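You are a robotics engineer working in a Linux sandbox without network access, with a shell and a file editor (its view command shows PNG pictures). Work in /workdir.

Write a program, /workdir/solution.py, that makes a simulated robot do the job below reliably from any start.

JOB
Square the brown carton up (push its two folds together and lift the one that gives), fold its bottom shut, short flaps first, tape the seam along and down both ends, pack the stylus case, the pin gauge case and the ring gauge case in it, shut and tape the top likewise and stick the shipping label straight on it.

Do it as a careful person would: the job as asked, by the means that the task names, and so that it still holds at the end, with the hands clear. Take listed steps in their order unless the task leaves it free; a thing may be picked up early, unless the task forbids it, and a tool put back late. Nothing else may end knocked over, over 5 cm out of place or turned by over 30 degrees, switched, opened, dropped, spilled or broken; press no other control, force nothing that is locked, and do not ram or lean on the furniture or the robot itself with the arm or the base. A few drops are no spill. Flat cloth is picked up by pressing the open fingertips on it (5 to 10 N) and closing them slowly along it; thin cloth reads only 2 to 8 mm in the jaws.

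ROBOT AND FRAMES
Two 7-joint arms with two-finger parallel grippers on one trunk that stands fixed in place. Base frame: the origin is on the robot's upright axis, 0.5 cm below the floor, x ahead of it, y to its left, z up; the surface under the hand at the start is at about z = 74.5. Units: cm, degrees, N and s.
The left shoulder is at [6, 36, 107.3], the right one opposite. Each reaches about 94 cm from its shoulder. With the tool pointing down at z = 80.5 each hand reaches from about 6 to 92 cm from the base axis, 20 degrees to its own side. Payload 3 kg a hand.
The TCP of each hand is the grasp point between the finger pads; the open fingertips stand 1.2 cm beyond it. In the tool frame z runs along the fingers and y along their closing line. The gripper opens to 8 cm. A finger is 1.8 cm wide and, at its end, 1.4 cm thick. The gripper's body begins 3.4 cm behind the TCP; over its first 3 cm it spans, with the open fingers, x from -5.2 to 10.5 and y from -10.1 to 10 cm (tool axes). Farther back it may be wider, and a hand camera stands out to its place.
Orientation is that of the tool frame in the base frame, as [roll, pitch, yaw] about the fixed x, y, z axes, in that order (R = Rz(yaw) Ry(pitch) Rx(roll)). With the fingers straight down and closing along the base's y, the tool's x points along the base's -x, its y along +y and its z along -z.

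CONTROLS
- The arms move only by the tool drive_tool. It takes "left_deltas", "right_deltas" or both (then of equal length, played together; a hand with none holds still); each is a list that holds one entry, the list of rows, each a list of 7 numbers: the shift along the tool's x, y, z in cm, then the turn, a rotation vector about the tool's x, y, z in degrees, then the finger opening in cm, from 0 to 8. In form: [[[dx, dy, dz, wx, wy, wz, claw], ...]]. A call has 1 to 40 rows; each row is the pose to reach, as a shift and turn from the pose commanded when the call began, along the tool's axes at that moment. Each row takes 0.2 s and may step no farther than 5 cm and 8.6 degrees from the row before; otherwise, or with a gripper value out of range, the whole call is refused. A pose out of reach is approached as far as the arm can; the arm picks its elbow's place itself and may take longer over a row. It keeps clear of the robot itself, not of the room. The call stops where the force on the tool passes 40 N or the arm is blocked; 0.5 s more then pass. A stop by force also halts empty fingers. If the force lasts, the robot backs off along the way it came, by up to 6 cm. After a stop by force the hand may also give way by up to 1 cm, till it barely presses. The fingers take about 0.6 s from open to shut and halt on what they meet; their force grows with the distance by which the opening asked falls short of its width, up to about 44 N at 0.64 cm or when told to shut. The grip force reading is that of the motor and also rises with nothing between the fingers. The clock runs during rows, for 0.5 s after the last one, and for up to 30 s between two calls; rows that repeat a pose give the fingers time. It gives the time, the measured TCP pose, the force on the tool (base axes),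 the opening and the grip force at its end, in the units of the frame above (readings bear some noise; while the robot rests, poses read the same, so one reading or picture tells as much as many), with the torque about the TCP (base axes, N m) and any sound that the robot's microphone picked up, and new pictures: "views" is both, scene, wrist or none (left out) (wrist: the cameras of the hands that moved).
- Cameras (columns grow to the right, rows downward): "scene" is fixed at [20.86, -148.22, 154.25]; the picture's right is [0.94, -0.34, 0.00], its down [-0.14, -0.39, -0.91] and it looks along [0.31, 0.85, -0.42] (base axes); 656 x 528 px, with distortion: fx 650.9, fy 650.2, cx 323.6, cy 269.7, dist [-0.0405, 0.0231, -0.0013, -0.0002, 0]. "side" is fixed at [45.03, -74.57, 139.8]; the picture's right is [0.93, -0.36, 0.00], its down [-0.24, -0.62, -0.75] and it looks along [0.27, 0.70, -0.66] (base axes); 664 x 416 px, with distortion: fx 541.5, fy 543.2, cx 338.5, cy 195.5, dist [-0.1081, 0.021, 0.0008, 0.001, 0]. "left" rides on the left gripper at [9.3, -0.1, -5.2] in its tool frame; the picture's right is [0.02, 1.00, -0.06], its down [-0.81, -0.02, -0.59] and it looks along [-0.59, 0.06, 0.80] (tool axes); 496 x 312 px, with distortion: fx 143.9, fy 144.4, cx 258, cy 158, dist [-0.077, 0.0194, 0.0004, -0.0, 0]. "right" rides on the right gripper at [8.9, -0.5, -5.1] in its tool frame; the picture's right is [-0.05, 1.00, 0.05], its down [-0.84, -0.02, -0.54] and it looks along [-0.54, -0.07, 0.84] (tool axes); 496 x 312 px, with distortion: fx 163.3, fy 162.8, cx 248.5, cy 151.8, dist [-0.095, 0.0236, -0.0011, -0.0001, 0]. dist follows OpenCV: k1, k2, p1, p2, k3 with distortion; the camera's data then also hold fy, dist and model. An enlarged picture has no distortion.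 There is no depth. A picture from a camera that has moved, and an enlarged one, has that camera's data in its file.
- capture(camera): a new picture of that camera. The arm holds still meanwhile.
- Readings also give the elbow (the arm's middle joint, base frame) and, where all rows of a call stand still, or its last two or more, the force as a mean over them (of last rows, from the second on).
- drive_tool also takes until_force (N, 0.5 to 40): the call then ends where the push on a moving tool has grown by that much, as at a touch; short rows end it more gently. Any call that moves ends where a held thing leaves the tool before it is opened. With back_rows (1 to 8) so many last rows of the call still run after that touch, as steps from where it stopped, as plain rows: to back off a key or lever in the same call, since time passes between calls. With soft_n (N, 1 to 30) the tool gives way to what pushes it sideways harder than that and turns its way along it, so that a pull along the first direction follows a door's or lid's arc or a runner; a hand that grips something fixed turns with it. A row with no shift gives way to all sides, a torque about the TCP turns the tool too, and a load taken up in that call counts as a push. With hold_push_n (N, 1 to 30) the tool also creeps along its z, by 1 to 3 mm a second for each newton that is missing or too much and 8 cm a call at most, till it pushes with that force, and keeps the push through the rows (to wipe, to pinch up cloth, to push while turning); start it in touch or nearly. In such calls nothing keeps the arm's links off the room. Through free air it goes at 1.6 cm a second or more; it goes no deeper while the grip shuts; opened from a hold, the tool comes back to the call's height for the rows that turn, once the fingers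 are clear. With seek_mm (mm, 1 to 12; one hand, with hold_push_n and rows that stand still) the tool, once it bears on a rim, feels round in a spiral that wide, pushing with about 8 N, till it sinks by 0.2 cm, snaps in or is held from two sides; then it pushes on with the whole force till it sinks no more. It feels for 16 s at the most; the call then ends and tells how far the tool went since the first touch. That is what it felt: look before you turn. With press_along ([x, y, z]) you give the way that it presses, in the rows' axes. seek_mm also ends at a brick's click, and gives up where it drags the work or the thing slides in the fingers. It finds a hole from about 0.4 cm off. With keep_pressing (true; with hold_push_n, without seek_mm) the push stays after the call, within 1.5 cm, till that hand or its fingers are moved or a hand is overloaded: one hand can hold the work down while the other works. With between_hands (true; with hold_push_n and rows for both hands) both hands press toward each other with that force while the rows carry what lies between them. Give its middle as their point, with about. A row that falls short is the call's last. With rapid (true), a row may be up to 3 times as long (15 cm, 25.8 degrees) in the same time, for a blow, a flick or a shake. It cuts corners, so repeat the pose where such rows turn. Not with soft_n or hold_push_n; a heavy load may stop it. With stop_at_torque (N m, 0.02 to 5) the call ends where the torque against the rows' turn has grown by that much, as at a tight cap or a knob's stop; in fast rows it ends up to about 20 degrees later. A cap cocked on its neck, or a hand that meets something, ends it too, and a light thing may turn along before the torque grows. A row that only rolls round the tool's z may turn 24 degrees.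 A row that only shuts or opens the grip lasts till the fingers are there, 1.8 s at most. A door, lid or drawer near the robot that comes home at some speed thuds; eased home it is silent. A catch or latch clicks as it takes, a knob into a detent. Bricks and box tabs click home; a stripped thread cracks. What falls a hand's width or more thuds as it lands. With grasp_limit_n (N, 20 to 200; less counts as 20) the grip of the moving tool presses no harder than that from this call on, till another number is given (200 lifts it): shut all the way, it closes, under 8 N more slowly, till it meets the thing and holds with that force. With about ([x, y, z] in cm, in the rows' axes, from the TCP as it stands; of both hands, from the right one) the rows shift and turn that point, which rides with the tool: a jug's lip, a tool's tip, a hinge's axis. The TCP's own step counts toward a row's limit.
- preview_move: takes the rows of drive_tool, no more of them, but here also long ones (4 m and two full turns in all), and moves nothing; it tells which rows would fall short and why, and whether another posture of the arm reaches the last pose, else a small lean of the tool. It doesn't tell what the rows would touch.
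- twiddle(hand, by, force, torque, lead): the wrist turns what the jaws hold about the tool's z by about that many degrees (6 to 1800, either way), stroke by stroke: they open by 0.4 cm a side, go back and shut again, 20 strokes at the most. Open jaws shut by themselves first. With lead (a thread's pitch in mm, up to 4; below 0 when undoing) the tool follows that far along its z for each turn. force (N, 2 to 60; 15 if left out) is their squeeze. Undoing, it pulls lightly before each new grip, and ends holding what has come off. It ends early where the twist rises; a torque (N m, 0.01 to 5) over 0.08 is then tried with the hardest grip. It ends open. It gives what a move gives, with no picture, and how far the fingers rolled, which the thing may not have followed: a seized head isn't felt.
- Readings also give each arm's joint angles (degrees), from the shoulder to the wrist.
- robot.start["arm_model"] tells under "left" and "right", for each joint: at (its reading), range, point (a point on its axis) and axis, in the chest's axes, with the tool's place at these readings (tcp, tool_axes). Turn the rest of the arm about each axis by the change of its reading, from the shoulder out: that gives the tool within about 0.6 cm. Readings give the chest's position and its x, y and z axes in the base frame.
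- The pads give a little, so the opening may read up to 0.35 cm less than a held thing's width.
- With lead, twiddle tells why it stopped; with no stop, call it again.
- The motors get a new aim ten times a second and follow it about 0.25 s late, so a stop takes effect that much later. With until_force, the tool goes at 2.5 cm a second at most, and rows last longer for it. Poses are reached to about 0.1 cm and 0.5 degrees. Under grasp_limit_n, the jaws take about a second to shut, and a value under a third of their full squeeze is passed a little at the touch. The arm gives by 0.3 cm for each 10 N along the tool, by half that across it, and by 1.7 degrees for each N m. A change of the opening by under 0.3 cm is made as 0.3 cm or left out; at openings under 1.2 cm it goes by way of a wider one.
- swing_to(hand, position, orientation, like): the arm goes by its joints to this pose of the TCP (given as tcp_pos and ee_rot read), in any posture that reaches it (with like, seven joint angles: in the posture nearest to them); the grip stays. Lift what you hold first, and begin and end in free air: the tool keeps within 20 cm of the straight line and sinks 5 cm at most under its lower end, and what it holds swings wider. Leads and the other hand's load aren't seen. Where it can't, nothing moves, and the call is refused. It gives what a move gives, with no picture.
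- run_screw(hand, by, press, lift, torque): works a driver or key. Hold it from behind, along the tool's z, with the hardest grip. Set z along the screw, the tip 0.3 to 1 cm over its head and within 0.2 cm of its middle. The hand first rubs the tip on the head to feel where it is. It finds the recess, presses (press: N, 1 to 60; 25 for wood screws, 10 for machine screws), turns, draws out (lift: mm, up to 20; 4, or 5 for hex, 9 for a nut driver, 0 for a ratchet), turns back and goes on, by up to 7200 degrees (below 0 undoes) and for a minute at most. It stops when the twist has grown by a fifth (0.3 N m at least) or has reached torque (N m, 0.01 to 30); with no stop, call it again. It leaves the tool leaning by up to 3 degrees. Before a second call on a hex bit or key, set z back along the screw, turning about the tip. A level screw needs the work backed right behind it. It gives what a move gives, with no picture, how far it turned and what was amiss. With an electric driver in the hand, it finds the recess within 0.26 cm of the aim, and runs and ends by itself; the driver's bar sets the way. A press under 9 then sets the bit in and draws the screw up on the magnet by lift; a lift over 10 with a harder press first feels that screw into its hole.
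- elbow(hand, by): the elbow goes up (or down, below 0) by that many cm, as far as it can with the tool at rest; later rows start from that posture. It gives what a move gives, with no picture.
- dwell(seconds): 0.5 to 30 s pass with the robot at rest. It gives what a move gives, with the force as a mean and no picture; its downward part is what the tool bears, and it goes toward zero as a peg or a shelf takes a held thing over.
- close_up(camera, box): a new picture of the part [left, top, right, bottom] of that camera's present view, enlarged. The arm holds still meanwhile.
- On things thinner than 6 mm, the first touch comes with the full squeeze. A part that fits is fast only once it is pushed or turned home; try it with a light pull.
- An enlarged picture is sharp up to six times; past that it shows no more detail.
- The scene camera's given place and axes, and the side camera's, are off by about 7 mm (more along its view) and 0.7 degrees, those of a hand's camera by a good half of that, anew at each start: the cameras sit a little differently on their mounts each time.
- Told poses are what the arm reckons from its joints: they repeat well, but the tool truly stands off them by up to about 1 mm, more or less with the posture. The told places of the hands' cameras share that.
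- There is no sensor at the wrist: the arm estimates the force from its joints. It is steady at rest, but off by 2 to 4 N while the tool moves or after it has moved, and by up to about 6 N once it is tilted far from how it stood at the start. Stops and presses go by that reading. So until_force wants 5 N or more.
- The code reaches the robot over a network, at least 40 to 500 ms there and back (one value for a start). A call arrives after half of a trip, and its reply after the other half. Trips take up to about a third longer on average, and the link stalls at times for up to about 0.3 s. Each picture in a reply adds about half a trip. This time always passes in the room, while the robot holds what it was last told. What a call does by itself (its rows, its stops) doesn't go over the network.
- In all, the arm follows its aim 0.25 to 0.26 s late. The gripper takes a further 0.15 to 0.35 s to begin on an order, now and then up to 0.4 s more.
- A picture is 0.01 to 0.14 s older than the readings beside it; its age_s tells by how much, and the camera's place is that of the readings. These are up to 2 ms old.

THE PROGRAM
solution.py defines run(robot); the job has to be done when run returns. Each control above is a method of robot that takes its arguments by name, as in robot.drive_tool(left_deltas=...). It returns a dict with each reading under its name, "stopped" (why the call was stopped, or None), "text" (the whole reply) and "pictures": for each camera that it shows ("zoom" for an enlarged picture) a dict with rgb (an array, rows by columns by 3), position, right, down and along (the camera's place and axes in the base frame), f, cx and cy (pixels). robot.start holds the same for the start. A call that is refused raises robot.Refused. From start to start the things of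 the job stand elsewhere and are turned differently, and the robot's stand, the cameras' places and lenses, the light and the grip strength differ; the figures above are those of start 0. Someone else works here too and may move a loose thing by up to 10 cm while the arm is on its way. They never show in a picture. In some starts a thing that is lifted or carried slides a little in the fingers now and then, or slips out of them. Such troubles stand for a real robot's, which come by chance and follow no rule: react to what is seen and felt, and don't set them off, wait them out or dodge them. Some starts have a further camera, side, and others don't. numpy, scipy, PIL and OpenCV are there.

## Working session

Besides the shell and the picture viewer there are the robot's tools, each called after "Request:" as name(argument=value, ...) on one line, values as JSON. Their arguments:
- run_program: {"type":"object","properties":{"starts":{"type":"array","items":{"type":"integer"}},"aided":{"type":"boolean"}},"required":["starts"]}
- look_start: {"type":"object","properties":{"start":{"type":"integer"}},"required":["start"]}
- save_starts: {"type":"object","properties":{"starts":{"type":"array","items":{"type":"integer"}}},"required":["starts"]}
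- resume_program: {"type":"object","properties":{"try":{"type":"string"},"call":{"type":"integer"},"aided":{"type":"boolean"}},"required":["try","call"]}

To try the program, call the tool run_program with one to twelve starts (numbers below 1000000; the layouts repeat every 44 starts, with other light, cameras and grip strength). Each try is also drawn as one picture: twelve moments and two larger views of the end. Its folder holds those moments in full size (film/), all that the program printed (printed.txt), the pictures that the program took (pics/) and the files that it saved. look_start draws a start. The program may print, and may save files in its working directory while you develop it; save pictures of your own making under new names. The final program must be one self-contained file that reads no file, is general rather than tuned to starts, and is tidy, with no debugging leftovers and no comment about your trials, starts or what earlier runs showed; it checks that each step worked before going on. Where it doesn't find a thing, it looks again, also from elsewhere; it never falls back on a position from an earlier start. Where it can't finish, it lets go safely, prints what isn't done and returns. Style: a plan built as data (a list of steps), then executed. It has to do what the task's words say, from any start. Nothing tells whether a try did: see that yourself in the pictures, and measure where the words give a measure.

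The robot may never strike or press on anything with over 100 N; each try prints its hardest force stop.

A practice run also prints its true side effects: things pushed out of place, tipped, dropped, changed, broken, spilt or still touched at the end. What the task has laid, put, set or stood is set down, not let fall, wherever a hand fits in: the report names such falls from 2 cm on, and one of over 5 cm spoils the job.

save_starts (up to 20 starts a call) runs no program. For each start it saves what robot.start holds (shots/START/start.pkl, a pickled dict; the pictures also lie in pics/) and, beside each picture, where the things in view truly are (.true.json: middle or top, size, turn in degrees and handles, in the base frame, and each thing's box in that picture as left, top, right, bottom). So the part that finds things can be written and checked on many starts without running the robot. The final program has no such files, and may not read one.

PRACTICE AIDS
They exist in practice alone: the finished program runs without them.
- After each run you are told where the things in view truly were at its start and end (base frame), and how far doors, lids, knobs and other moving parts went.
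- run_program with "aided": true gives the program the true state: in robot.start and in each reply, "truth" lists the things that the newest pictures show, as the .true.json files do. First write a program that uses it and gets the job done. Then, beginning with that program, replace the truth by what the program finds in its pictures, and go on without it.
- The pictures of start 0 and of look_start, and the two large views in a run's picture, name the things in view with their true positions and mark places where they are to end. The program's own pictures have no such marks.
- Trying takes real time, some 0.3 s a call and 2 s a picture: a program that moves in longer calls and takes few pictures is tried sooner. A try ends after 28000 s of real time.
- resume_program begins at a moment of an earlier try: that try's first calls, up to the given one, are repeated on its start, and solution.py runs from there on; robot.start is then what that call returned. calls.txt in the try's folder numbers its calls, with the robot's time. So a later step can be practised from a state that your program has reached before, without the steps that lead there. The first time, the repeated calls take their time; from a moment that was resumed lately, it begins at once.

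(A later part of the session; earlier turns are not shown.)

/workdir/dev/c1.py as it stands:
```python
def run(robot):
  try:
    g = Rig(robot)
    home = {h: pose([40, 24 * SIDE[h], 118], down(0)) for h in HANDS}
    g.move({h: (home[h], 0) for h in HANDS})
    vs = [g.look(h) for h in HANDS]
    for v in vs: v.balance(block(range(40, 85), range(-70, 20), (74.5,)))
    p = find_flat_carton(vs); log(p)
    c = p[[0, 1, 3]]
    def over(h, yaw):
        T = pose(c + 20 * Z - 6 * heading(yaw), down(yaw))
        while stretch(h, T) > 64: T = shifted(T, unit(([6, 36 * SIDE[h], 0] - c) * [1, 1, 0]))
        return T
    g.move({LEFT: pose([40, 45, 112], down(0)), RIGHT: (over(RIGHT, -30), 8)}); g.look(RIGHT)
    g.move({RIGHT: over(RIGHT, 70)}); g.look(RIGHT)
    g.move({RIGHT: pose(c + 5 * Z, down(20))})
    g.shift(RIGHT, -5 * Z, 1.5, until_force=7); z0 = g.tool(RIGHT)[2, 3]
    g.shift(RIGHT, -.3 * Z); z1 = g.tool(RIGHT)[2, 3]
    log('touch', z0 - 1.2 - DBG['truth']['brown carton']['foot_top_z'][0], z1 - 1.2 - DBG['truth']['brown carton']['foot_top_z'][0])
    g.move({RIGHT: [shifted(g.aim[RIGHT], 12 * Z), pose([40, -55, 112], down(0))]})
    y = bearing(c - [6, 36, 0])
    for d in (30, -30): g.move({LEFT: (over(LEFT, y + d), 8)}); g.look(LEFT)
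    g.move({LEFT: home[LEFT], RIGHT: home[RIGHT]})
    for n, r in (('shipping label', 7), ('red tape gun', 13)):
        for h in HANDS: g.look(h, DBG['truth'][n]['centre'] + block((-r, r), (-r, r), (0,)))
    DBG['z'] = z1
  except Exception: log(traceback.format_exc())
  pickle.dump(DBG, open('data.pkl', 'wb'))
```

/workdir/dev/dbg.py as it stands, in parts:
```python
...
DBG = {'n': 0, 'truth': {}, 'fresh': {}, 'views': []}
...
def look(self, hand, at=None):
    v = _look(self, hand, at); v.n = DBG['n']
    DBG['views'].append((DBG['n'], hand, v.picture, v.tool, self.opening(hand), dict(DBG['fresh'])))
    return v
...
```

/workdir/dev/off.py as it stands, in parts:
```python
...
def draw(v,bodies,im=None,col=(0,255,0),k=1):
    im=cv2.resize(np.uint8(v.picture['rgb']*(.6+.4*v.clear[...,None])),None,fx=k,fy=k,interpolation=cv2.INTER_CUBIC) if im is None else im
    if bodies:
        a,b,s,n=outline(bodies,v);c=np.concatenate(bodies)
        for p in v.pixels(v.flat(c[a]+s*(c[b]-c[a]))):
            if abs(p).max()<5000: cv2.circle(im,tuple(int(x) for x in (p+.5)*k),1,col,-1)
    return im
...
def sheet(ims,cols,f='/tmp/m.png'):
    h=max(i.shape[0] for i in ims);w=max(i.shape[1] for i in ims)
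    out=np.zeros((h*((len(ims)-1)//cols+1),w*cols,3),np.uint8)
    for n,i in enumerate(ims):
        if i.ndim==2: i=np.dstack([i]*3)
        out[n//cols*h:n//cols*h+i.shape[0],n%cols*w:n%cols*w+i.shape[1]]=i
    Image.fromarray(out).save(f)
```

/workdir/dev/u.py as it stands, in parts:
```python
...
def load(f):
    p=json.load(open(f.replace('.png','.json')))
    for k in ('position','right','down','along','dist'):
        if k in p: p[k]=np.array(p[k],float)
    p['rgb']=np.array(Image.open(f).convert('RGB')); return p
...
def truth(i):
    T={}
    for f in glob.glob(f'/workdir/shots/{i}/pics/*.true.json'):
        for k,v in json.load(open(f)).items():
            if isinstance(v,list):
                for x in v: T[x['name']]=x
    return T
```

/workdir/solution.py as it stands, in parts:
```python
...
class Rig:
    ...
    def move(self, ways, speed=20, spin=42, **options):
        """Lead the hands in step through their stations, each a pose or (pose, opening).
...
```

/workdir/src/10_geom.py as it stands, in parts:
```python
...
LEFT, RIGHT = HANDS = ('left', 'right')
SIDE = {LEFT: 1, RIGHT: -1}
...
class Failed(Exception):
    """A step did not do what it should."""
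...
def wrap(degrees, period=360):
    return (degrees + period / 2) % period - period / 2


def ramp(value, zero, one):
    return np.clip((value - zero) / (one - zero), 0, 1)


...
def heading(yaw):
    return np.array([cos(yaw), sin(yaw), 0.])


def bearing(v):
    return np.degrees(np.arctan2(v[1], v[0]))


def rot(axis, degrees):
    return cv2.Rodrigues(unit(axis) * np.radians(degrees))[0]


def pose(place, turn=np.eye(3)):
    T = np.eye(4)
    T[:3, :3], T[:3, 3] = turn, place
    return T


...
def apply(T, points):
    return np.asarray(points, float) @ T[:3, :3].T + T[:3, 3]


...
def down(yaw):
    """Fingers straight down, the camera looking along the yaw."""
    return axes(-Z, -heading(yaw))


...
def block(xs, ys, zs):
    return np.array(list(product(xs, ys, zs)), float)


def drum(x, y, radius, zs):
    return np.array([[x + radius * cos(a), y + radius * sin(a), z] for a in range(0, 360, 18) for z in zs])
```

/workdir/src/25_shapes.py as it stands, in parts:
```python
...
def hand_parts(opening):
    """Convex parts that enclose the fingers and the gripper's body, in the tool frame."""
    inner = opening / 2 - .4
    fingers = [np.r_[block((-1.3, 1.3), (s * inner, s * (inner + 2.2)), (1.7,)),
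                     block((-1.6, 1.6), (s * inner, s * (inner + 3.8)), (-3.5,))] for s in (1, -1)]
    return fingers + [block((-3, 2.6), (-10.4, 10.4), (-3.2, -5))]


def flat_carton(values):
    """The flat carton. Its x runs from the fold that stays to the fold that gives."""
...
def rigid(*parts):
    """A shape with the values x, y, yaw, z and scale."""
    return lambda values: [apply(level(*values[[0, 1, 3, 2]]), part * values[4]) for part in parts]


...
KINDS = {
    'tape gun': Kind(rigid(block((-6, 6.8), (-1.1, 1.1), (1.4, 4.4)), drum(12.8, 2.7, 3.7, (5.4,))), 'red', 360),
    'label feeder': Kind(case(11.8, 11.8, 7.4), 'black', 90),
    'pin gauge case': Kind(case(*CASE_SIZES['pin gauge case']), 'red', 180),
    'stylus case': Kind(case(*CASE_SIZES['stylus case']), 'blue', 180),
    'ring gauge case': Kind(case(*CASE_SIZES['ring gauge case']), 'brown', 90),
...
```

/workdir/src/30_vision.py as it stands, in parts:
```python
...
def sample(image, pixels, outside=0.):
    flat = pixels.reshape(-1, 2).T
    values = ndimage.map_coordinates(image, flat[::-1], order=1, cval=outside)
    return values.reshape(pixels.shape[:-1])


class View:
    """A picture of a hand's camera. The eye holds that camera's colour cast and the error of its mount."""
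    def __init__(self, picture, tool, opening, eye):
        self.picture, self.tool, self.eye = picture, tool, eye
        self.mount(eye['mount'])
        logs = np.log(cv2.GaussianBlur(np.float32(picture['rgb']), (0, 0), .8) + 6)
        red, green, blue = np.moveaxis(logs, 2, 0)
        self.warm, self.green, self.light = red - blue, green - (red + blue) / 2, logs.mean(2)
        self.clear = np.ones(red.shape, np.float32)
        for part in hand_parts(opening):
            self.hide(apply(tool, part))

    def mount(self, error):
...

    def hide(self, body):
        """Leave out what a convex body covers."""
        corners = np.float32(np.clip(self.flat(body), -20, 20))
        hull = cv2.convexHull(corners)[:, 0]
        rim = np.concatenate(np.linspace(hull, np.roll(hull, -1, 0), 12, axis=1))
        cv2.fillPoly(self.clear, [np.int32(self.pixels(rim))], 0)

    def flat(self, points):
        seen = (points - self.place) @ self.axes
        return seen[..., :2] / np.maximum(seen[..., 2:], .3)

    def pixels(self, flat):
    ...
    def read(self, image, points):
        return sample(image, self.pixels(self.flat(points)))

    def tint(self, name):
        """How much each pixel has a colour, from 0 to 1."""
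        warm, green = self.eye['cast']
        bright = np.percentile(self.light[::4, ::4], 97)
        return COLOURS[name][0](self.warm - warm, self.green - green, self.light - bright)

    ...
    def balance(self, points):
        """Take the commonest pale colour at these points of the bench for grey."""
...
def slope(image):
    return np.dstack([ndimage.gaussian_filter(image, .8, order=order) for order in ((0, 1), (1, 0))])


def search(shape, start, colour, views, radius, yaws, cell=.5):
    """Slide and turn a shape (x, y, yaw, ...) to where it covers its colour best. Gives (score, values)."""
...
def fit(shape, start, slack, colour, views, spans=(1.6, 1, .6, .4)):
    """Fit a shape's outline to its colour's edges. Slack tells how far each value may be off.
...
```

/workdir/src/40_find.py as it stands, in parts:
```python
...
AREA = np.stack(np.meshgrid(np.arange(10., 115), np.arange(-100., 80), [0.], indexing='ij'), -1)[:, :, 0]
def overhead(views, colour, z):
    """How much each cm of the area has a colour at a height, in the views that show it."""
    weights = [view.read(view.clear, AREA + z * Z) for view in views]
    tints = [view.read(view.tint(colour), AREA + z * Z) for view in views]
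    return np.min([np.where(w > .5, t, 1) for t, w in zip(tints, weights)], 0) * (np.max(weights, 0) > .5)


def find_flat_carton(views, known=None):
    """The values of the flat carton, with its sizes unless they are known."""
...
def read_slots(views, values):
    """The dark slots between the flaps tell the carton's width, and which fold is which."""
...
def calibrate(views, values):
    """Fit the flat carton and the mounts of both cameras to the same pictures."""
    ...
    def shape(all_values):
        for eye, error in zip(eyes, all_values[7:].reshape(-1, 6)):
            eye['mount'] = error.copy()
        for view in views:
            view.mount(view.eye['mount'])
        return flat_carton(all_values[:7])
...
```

View /tmp/m.png

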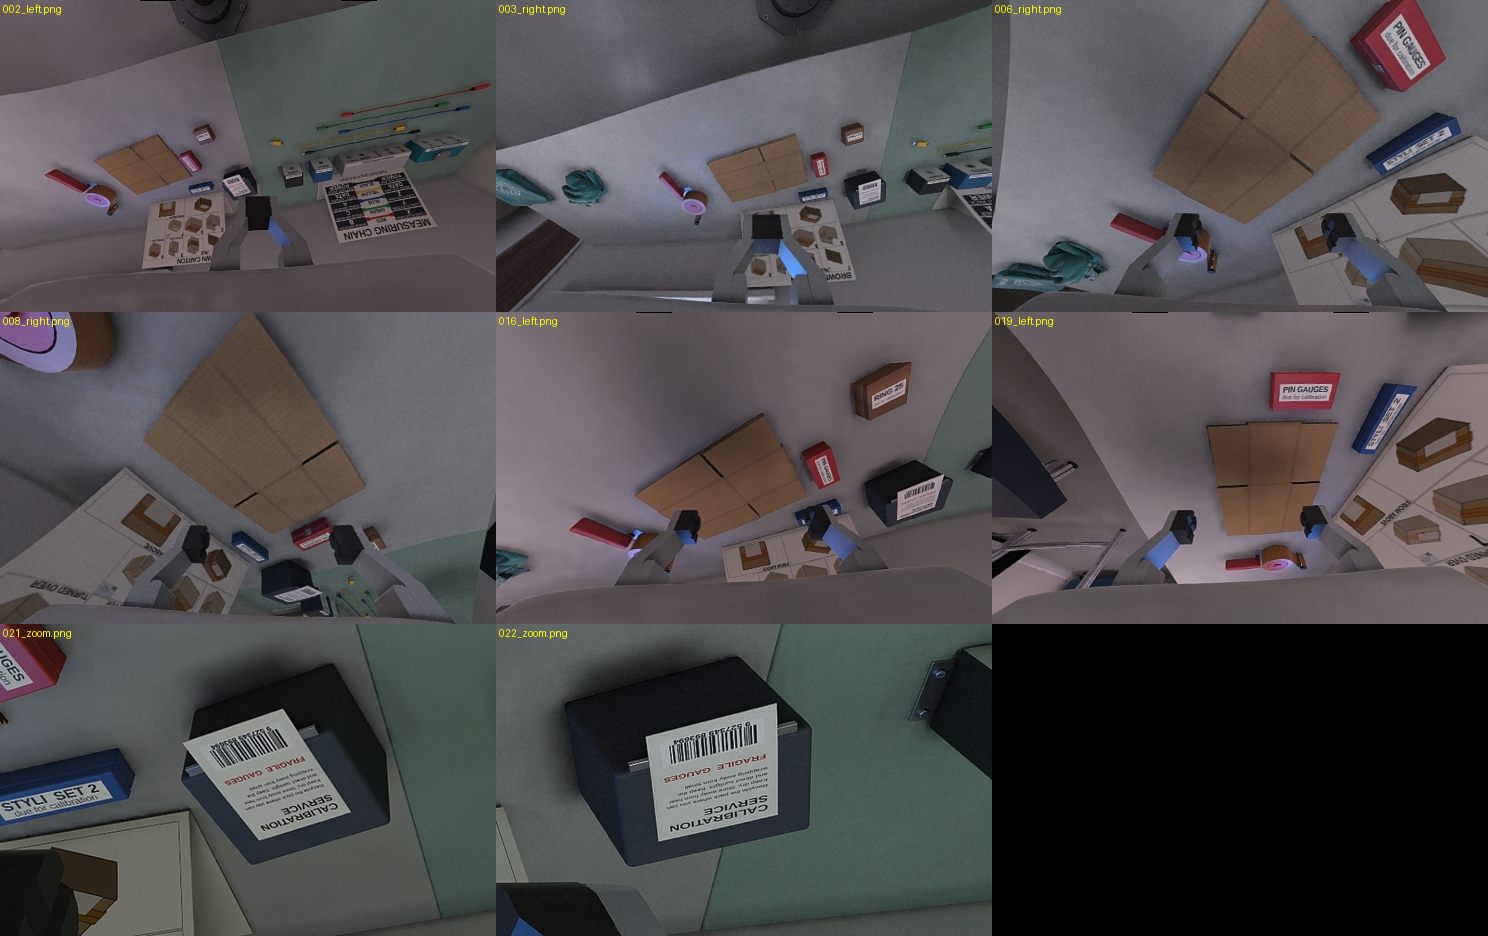

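```bash
cd /workdir && cat >> src/40_find.py <<'E'


def find_near(kind, values, views, radius):
    """The best match of a thing round a place, as (score, values)."""
    score, values = search(kind.shape, values, kind.colour, views, radius, range(0, kind.symmetry, 9))
    support, values = fit(kind.shape, values, [2, 2, 15, 0, .05], kind.colour, views, (1.2, .7, .5))
    return (score + support) / 2, values


def find_anywhere(kind, views, z):
    """The best match of a thing on the bare bench, as (score, values)."""
    views_of_bench = [overhead([view], 'bench', z) for view in views]
    bare = ndimage.gaussian_filter(np.max(views_of_bench, 0), 7)
    blobs = sum(ndimage.gaussian_filter(overhead([view], kind.colour, z + 2), 2) for view in views) * ramp(bare, .1, .6)
    peaks = blobs * (blobs == ndimage.maximum_filter(blobs, 9))
    reach = np.abs(np.concatenate(kind.shape(np.array([0, 0, 0, 0, 1.])))).max()
    matches = []
    for k in np.argsort(-peaks, None)[:6]:
        score, values = find_near(kind, np.r_[AREA.reshape(-1, 3)[k], z, 1], views, max(reach, 4))
        matches.append((score * ramp(bare.flat[k], -.2, .45), values))
    return max(matches, key=lambda match: match[0])


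def busy(view):
    """Where a picture shows an edge or a pattern rather than a plain surface."""
    strength = sum((slope(image) ** 2).sum(2) for image in (view.light, view.warm / 2, view.green)) ** .5
    return np.float32(strength > max(.022, 5 * np.percentile(strength, 40)))


def find_edge(views, carton):
    """The bench's front edge, as (normal toward the bench, offset)."""
    ground = AREA + carton[3] * Z
    corners = np.concatenate(flat_carton(carton))
    slopes = [slope(view.read(image, ground)) * (ndimage.minimum_filter(view.read(view.clear, ground), 7) > .9)[..., None]
              for view in views for image in (view.light, view.warm)]
    best = 0, None, None
    for yaw in np.arange(-30, 30.1, .5):
        normal = heading(yaw)
        across = np.tanh(sum(np.tanh(abs(s @ normal[:2]) / .06) for s in slopes) / 2)
        votes = np.bincount(np.int32(np.maximum(ground @ normal, 0) + .5).ravel(), across.ravel())
        votes = (votes - ndimage.median_filter(votes, 11))[15:int((corners @ normal).min()) + 6]
        if votes.max() > best[0]:
            best = votes.max(), normal, 15 + votes.argmax()
    return best[1:]


def find_heights(views, z, edge, known):
    """How high things other than the known bodies may stand on each cm of the area."""
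    ground = AREA + z * Z
    inland = ground @ edge[0] - edge[1]
    standing = np.repeat((inland > 6)[None], 16, 0)
    for view in views:
        rough = cv2.morphologyEx(busy(view), cv2.MORPH_CLOSE, np.ones((7, 7)))
        patches, _ = ndimage.label((rough == 0) & (view.clear > 0))
        front = view.pixels(view.flat(ground[(inland > 4) & (inland < 14)])).round()
        plain = np.isin(patches, np.setdiff1d(sample(patches, front), 0))
        unknown = np.float32(~plain) * view.clear
        for body in known:
            unknown *= 1 - cv2.dilate(view.cover(body), np.ones((9, 9)))
        unknown = np.maximum(cv2.erode(unknown, np.ones((3, 3))), 1 - view.clear)
        standing &= [sample(unknown, view.pixels(view.flat(ground + 2 * k * Z)), 1) > .5 for k in range(16)]
    return 2. * np.cumprod(standing, 0).sum(0)
E
python3 - <<'E'
f='/workdir/src/30_vision.py';s=open(f).read()
s=s.replace('''        self.clear = np.ones(red.shape, np.float32)
        for part in hand_parts(opening):
            self.hide(apply(tool, part))
''','''        self.clear = np.ones_like(red)
        self.hide(apply(tool, part) for part in hand_parts(opening))
''')
s=s.replace('''    def hide(self, body):
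        """Leave out what a convex body covers."""
''','''    def hide(self, bodies):
        for body in bodies:
            self.clear = self.clear * (1 - self.cover(body))

    def cover(self, body):
        """The pixels that a convex body covers."""
''')
s=s.replace("        cv2.fillPoly(self.clear, [np.int32(self.pixels(rim))], 0)","        return cv2.fillPoly(np.zeros_like(self.clear), [np.int32(self.pixels(rim).round())], 1)")
open(f,'w').write(s)
E
cat > /tmp/t2.py <<'E'
exec(open('/workdir/dev/off.py').read())
import copy
ims=[]
for i in (3,10,24,26,39,0):
    t0=time.time()
    vs=[View(u.load(glob.glob(f'/workdir/runs/04[78]_start{i}/pics/00{k}_{h}.png')[0]),pose([40,24*SIDE[h],118],down(0)),0,{'mount':np.zeros(6)}) for k,h in ((2,LEFT),(3,RIGHT))]
    for v in vs: v.balance(block(range(40, 85), range(-70, 20), (74.5,)))
    p=read_slots(vs,find_flat_carton(vs));T=u.truth(i)
    z=[t['foot_top_z'][0] for n,t in T.items() if 'case' in n and 'foot_top_z' in t][0];p[3]=z
    su,p=calibrate(vs,p);print(i,p,su)
    known=flat_carton(p);ws=[copy.copy(v) for v in vs]
    for v in ws: v.hide(known)
    for n,k in KINDS.items():
        sc,q=find_anywhere(k,ws,z);t=T.get(n,T.get('red '+n))
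        print('  ',n,'%.2f'%sc,q,t and np.r_[q[:2]-t['centre'][:2],wrap(q[2]-t['yaw'],k.symmetry)])
        known+=k.shape(q)
        if n=='tape gun': known+=rigid(drum(12.8,2.7,5.5,(0,5.4)),np.r_[drum(23.4,-3.6,1.5,(0,5.5)),drum(15,0,3,(0,5.5))])(q)
        for v in ws: v.hide(known)
    e=find_edge(vs,p);H=find_heights(vs,z,e,known);print('   edge',bearing(e[0]),e[1],time.time()-t0)
    o=np.uint8(np.mean([np.dstack([v.read(np.float32(v.picture['rgb'][...,c]),AREA+z*Z) for c in range(3)]) for v in vs],0))
    o[abs(AREA@e[0]-e[1])<.5]=(255,255,0)
    ims+=[cv2.resize(x[::-1,::-1],None,fx=2.2,fy=2.2) for x in (o,np.uint8(H*7.9))]
sheet(ims,4)
E
python3 /tmp/t2.py
```

```text
3 [ 55.33  -2.19 116.4   74.3   33.39  23.71  13.52] 0.9008620689655172
   tape gun 0.68 [ 71.89 -41.23  54.08  74.3    0.99] None
   label feeder 0.63 [85.16 31.95 43.1  74.3   0.95] None
   pin gauge case 0.71 [ 52.38  19.52 111.83  74.3    0.96] [ 0.08 -0.08 -0.17]
   stylus case 0.44 [ 76.07  79.   101.32  74.3    0.95] [15.97 54.3  38.32]
   ring gauge case 0.56 [83.94 13.76 41.96 74.3   0.97] [ 0.04  0.06 -2.04]
   edge 13.0 33 3.1484556198120117
10 [ 44.44 -19.24 177.39  73.5   31.63  24.04  14.14] 0.8580060422960725
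   tape gun 0.65 [ 49.74 -53.79  45.72  73.5    0.99] [-4.96 -7.49 -0.28]
   label feeder 0.46 [85.2  11.91 64.72 73.5   0.97] [ 0.7   0.71 -1.28]
   pin gauge case 0.63 [ 58.57   3.05 123.28  73.5    0.98] [-0.03 -0.15  0.28]
   stylus case 0.47 [ 90.36 -12.64  -0.6   73.5    1.  ] [ 0.36 -0.04  0.4 ]
   ring gauge case 0.62 [67.23 -3.1  67.94 73.5   0.95] [0.13 0.3  0.94]Traceback (most recent call last):
  File "/tmp/t2.py", line 19, in <module>
    e=find_edge(vs,p);H=find_heights(vs,z,e,known);print('   edge',bearing(e[0]),e[1],time.time()-t0)
  File "/workdir/src/40_find.py", line 96, in find_edge
    if votes.max() > best[0]:
       ~~~~~~~~~^^
    return umr_maximum(a, axis, None, out, keepdims, initial, where)
ValueError: zero-size array to reduction operation maximum which has no identity
```

View /tmp/m.png

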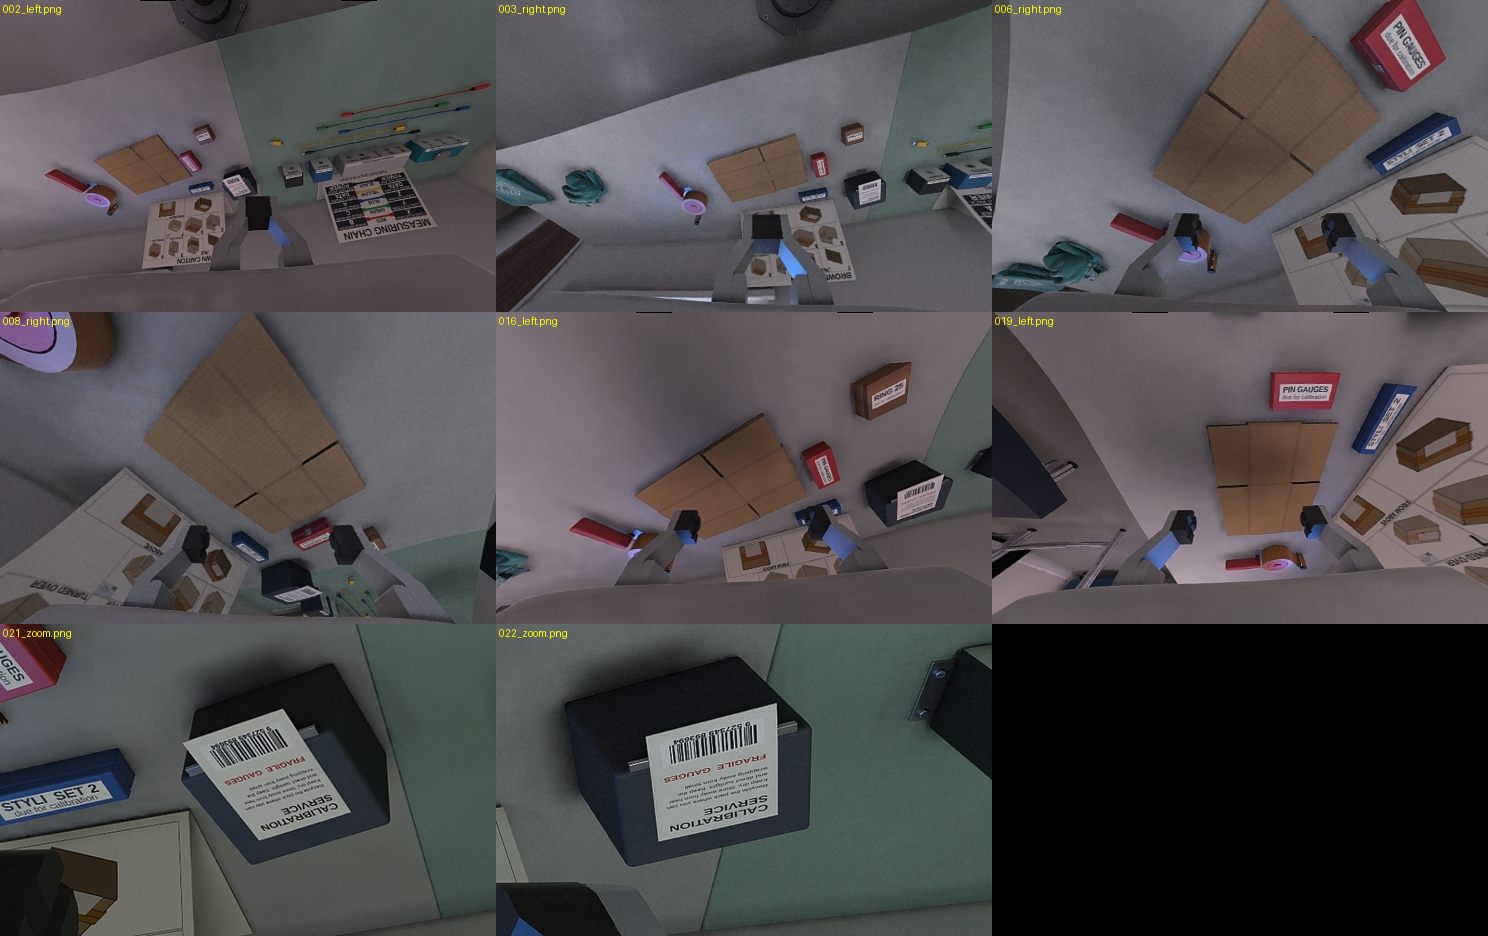

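```bash
cd /workdir && python3 - <<'E'
f='/workdir/src/40_find.py';s=open(f).read()
s=s.replace("[15:int((corners @ normal).min()) + 6]","[15:max(int(carton[:2] @ normal[:2]) - 6, 16)]").replace("    corners = np.concatenate(flat_carton(carton))\n","")
a=s.index('def find_anywhere');b=s.index('def busy')
s=s[:a]+'''def find_anywhere(kind, views, z):
    """The matches of a thing on the bare bench as (score, values), the best first."""
    seen = np.max([view.read(view.clear, AREA + z * Z) for view in views], 0)
    bare = ndimage.gaussian_filter(overhead(views, 'bench', z), 8) / (ndimage.gaussian_filter(seen, 8) + .05)
    blobs = sum(ndimage.gaussian_filter(overhead([view], kind.colour, z + 2), 2) for view in views) * ramp(bare, 0, .4)
    peaks = blobs * (blobs == ndimage.maximum_filter(blobs, 9))
    size = np.abs(np.concatenate(kind.shape(np.array([0, 0, 0, 0, 1.])))).max()
    matches = []
    for k in np.argsort(-peaks, None)[:6]:
        score, values = find_near(kind, np.r_[AREA.reshape(-1, 3)[k], z, 1], views, max(size, 4))
        matches.append((score * ramp(bare.flat[k], -.2, .3), values))
    return sorted(matches, key=lambda match: -match[0])


'''+s[b:]
open(f,'w').write(s)
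s=open('/tmp/t2.py').read()
s=s.replace("sc,q=find_anywhere(k,ws,z);","M=find_anywhere(k,ws,z);sc,q=M[0];s2=[m for m in M if np.linalg.norm((m[1]-q)[:2])>4][:1];")
s=s.replace("print('  ',n,'%.2f'%sc,q,t and np.r_[q[:2]-t['centre'][:2],wrap(q[2]-t['yaw'],k.symmetry)])","print('  ',n[:5],'%.2f'%sc,[(round(float(m[0]),2),m[1][:2].round()) for m in s2],t and np.r_[q[:2]+('gun' in n)*(rot(Z,q[2])@[8.8,1.6,0])[:2]-t['centre'][:2],wrap(q[2]-t['yaw'],k.symmetry)])")
open('/tmp/t2.py','w').write(s)
E
python3 /tmp/t2.py | sed 's/array//g'
```

```text
3 [ 55.33  -2.19 116.4   74.3   33.39  23.71  13.52] 0.9008620689655172
   tape  0.68 [(0.15, ([52., 25.]))] None
   label 0.63 [(0.29, ([ 76., -83.]))] None
   pin g 0.71 [(0.08, ([49., 79.]))] [ 0.08 -0.08 -0.17]
   stylu 0.46 [(0.42, ([60., 25.]))] [15.97 54.3  38.32]
   ring  0.56 [(0.36, ([99.,  4.]))] [ 0.04  0.06 -2.04]
   edge 13.0 33 2.9921886920928955
10 [ 44.44 -19.24 177.39  73.5   31.63  24.04  14.14] 0.8580060422960725
   tape  0.65 [(0.15, ([67., -6.]))] [ 0.04 -0.07 -0.28]
   label 0.46 [(0.22, ([ 18., -25.]))] [ 0.7   0.71 -1.28]
   pin g 0.63 [(0.07, ([ 47., -58.]))] [-0.03 -0.15  0.28]
   stylu 0.47 [(0.35, ([107.,  54.]))] [ 0.36 -0.04  0.4 ]
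   ring  0.62 [(0.39, ([ 80., -50.]))] [0.13 0.3  0.94]
   edge -14.500000000000002 30 3.061112403869629
24 [  54.63  -27.49 -111.77   73.     33.51   24.34   15.26] 0.9224489795918367
   tape  0.66 [(0.17, ([76.,  5.]))] None
   label 0.57 [(0.25, ([20., 17.]))] [ 0.97 -0.14 -1.2 ]
   pin g 0.73 [(0.17, ([57., 23.]))] [ 0.6  -0.52 -2.45]
   stylu 0.57 [(0.41, ([80., 68.]))] [ 0.12 -0.32  0.23]
   ring  0.72 [(0.43, ([111.,  -6.]))] [ 0.05 -0.24 -0.31]
   edge 7.0 28 3.0475926399230957
26 [ 55.56 -28.88 -29.23  73.2   32.3   23.72  15.28] 0.952
   tape  0.55 [(0.19, ([70., 39.]))] None
   label 0.58 [(0.28, ([ 16., -14.]))] [ 0.84 -0.74  2.34]
   pin g 0.65 [(0.33, ([85., 50.]))] [ 0.44 -0.91 -0.76]
   stylu 0.59 [(0.5, ([86., 50.]))] [ 0.15 -0.76  0.09]
   ring  0.79 [(0.36, ([ 86., -34.]))] [ 0.29 -0.54  0.49]
   edge -26.5 47 3.016678810119629
39 [ 66.57 -42.35 -97.83  73.3   34.7   22.58  13.65] 0.8744588744588745
   tape  0.53 [(0.17, ([ 80., -18.]))] [ 0.01  0.04 -1.9 ]
   label 0.59 [(0.29, ([ 20., -13.]))] [ 1.28 -0.21 -0.46]
   pin g 0.65 [(0.18, ([47.,  2.]))] [ 1.   -0.34 -0.31]
   stylu 0.55 [(0.49, ([98., 38.]))] [ 0.33 -0.45 -0.76]
   ring  0.67 [(0.42, ([ 90., -33.]))] [0.55 0.03 0.01]
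   edge -13.0 28 2.963874101638794
0 [ 71.39 -22.85 -70.92  74.5   33.7   22.8   13.95] 0.9018691588785047
   tape  0.81 [(0.18, ([64., -1.]))] None
   label 0.58 [(0.27, ([99., 76.]))] [ 0.51  0.38 -0.02]
   pin g 0.73 [(0.09, ([51., 60.]))] [-0.06  0.04  0.63]
   stylu 0.54 [(0.43, ([78., 59.]))] [ 0.07  0.07 -0.38]
   ring  0.78 [(0.45, ([96., -3.]))] [-0.13 -0.06 -0.79]
   edge 12.5 30 3.0659873485565186
```

View /tmp/m.png

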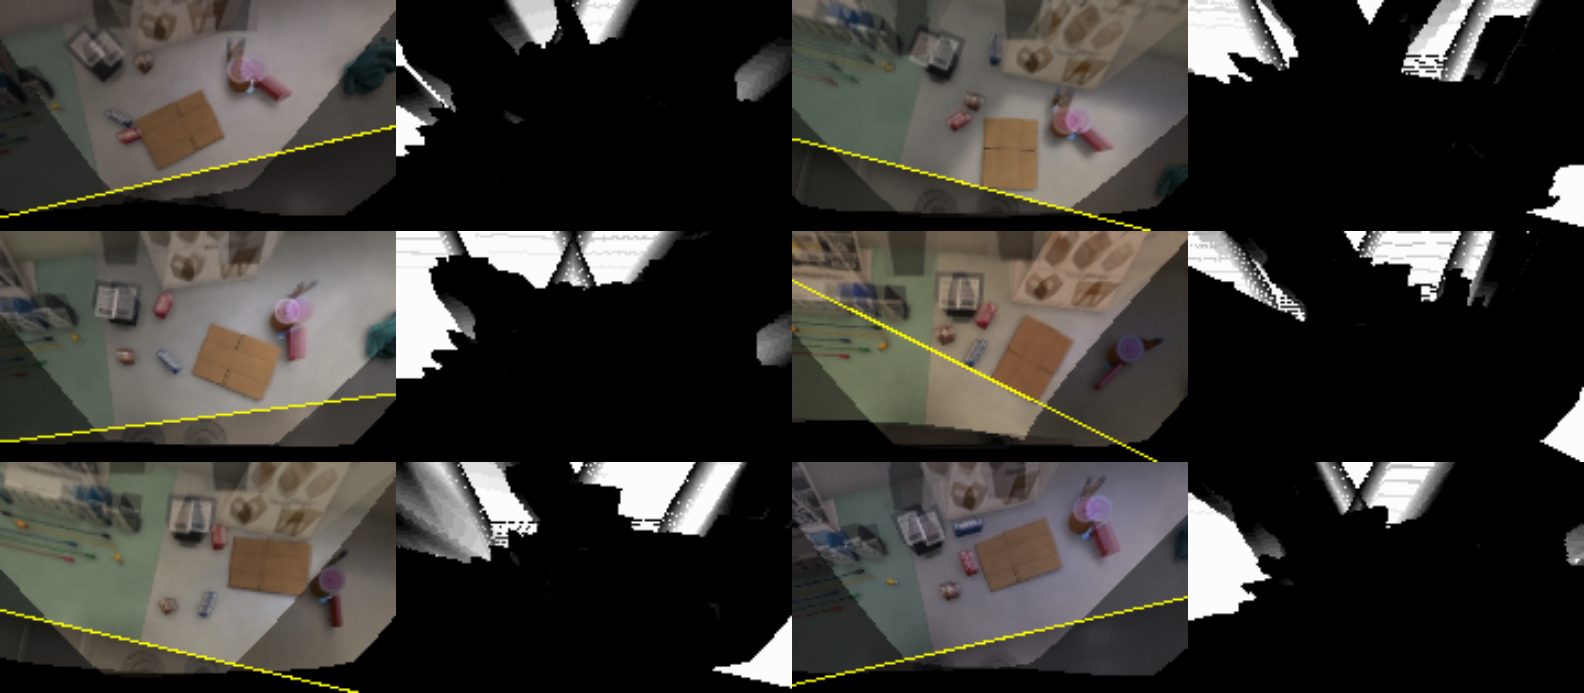

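```bash
cd /workdir && python3 - <<'E'
f='/workdir/src/40_find.py';s=open(f).read()
s=s.replace("ramp(bare.flat[k], -.2, .3)","ramp(bare.flat[k], -.1, .45)")
a=s.index('def busy')
s=s[:a]+'''def find_edge(views, carton):
    """The bench's front edge, or else the near limit of the views, as (normal toward the bench, offset)."""
    ground = AREA + carton[3] * Z
    seen = [ndimage.minimum_filter(view.read(view.clear, ground), 5) > .9 for view in views]
    slopes = [slope(view.read(image, ground)) * sighted[..., None]
              for view, sighted in zip(views, seen) for image in (view.light, view.warm)]
    best = 60, X, np.median(AREA[np.any(seen, 0).argmax(0), 0, 0])
    for yaw in np.arange(-30, 30.1, .5):
        normal = heading(yaw)
        across = np.tanh(sum(np.tanh(abs(s @ normal[:2]) / .06) for s in slopes) / 2)
        votes = np.bincount(np.int32(np.maximum(ground @ normal, 0) + .5).ravel(), across.ravel())
        votes = (votes - ndimage.median_filter(votes, 11))[12:max(int(carton[:2] @ normal[:2]) - 6, 13)]
        if votes.max() > best[0]:
            best = votes.max(), normal, 12 + votes.argmax()
    print('votes', best[0])
    return best[1:]


def find_leaflet(views, z):
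    """The leaflet stands where its brown drawings agree in both views. Gives its frame and half its width."""
    drawings = [cv2.GaussianBlur(view.tint('card') * view.clear, (0, 0), 1) for view in views]
    sheet = block((0,), range(-75, 50), range(1, 25)).reshape(125, 24, 3)

    def stand(yaw, distance):
        return pose(distance * heading(yaw) + z * Z, rot(Z, yaw) @ rot(Y, 22))

    def seen(plane):
        return [view.read(image, apply(stand(*plane), sheet)) for view, image in zip(views, drawings)]

    def agreement(plane):
        left, right = seen(plane)
        return (left * right).sum() / ((left ** 2 + right ** 2).sum() + 10)
    plane = max(product(range(-30, 31, 3), range(60, 115)), key=agreement)
    runs, count = ndimage.label(ndimage.binary_closing(np.max(seen(plane), 0).sum(1) > 1, np.ones(12)))
    if not count:
        raise Failed('the leaflet is not to be seen')
    sideways = sheet[runs == 1 + np.bincount(runs)[1:].argmax(), 0, 1]
    print('leaf',plane,agreement(plane),np.ptp(sideways))
    return stand(*plane) @ pose(sideways.mean() * Y), max(np.ptp(sideways) / 2 + 4, 40 - np.ptp(sideways) / 2)


def find_clutter(views, z):
    """The cm of the area that show more than plain bench or mat in every view of them."""
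    ground = AREA + z * Z
    plain = np.zeros(AREA.shape[:2], bool)
    for view in views:
        images = [view.read(image, ground) for image in (view.light, view.warm, 2 * view.green)]
        marks = sum(abs(image - ndimage.median_filter(image, 9)) for image in images)
        plain |= (marks < .3) & (view.read(view.clear, ground) > .5)
    return ndimage.binary_closing(~plain, np.ones((5, 5)))
'''
open(f,'w').write(s)
s=open('/tmp/t2.py').read()
s=s.replace("H=find_heights(vs,z,e,known);","H=find_clutter(ws,z)*30;F,hw=find_leaflet(ws,z);")
s=s.replace("for x in (o,np.uint8(H*7.9))]","for x in (np.uint8(H*7.9),)]+[cv2.resize(draw(vs[0],[apply(F,block((0,.1),(-hw,hw),(0,27)))]),None,fx=.8,fy=.8)]")
s=s.replace("        print('  ',n[:5]","        if 'st' in n or 'ri' in n: print('  ',n[:5]")
open('/tmp/t2.py','w').write(s)
E
python3 /tmp/t2.py | sed 's/array//g'
```

```text
3 [ 55.33  -2.19 116.4   74.3   33.39  23.71  13.52] 0.9008620689655172
   stylu 0.42 [(0.39, ([76., 79.]))] [ 0.01 -0.17  1.2 ]
   ring  0.56 [(0.36, ([99.,  4.]))] [ 0.04  0.06 -2.04]
votes 69.92919498139067
leaf (-27, 82) 0.25937545 13.0
   edge 13.0 33 3.627108335494995
10 [ 44.44 -19.24 177.39  73.5   31.63  24.04  14.14] 0.8580060422960725
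   stylu 0.47 [(0.29, ([ 31., -89.]))] [ 0.36 -0.04  0.4 ]
   ring  0.62 [(0.37, ([ 80., -50.]))] [0.13 0.3  0.94]
votes 60
leaf (-12, 84) 0.3488759 35.0
   edge 0.0 20.0 3.6474103927612305
24 [  54.63  -27.49 -111.77   73.     33.51   24.34   15.26] 0.9224489795918367
   stylu 0.57 [(0.32, ([ 62., -88.]))] [ 0.12 -0.32  0.23]
   ring  0.72 [(0.42, ([111.,  -6.]))] [ 0.05 -0.24 -0.31]
votes 60
leaf (27, 78) 0.18965396 27.0
   edge 0.0 20.0 3.638944625854492
26 [ 55.56 -28.88 -29.23  73.2   32.3   23.72  15.28] 0.952
   stylu 0.59 [(0.42, ([86., 50.]))] [ 0.15 -0.76  0.09]
   ring  0.79 [(0.36, ([ 86., -34.]))] [ 0.29 -0.54  0.49]
votes 60
leaf (-6, 84) 0.36392343 34.0
   edge 0.0 19.0 3.633208990097046
39 [ 66.57 -42.35 -97.83  73.3   34.7   22.58  13.65] 0.8744588744588745
   stylu 0.55 [(0.44, ([98., 38.]))] [ 0.33 -0.45 -0.76]
   ring  0.67 [(0.42, ([ 90., -33.]))] [0.55 0.03 0.01]
votes 60
leaf (-9, 87) 0.255263 34.0
   edge 0.0 23.0 3.702329397201538
0 [ 71.39 -22.85 -70.92  74.5   33.7   22.8   13.95] 0.9018691588785047
   stylu 0.54 [(0.38, ([78., 59.]))] [ 0.07  0.07 -0.38]
   ring  0.78 [(0.45, ([96., -3.]))] [-0.13 -0.06 -0.79]
votes 60
leaf (-30, 77) 0.16325976 16.0
   edge 0.0 22.0 3.5802323818206787
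```

View /tmp/m.png

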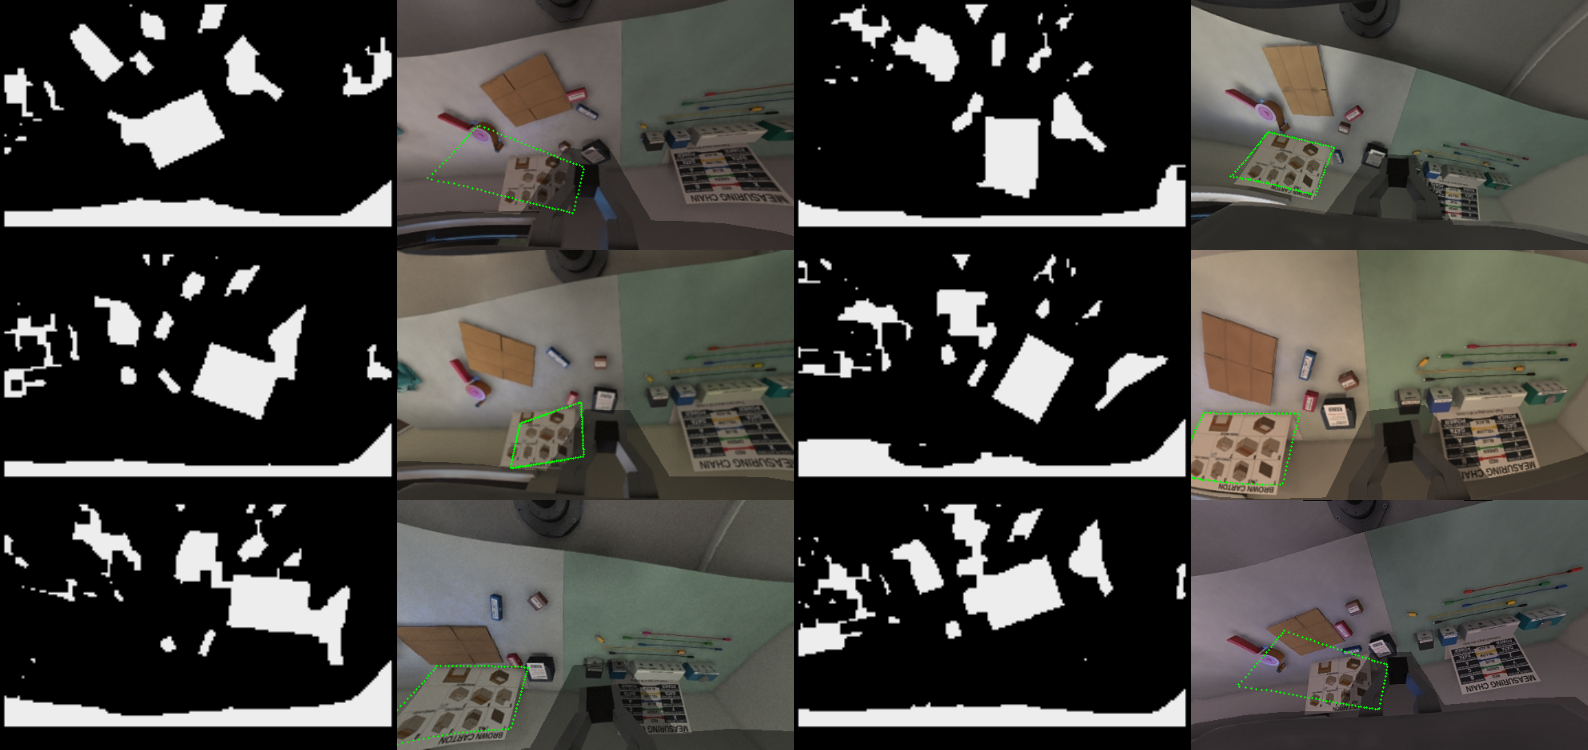

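```bash
cd /workdir && python3 - <<'E'
s=open('dev/c1.py').read()
a=s.index("    home =");b=s.index("    p = find_flat")
s=s[:a]+'''    def home(h, pitch): return pose([38, -4 + 24 * SIDE[h], 119], rot(Z, -20 * (h == LEFT)) @ rot(Y, -pitch) @ down(0))
    vs = []
    for pitch in (20, -8):
        g.move({h: (home(h, pitch), 0) for h in HANDS}); vs += [g.look(h) for h in HANDS]
    for v in vs[2:]: v.balance(block(range(40, 85), range(-70, 20), (74.5,)))
'''+s[b:]
s=s.replace("find_flat_carton(vs)","find_flat_carton(vs[2:])")
a=s.index("    g.move({LEFT: home[LEFT]");b=s.index("    DBG['z']")
s=s[:a]+s[b:]
open('dev/c1.py','w').write(s)
E
cat src/*.py dev/dbg.py dev/c1.py > solution.py
```

```text
(no output)
```

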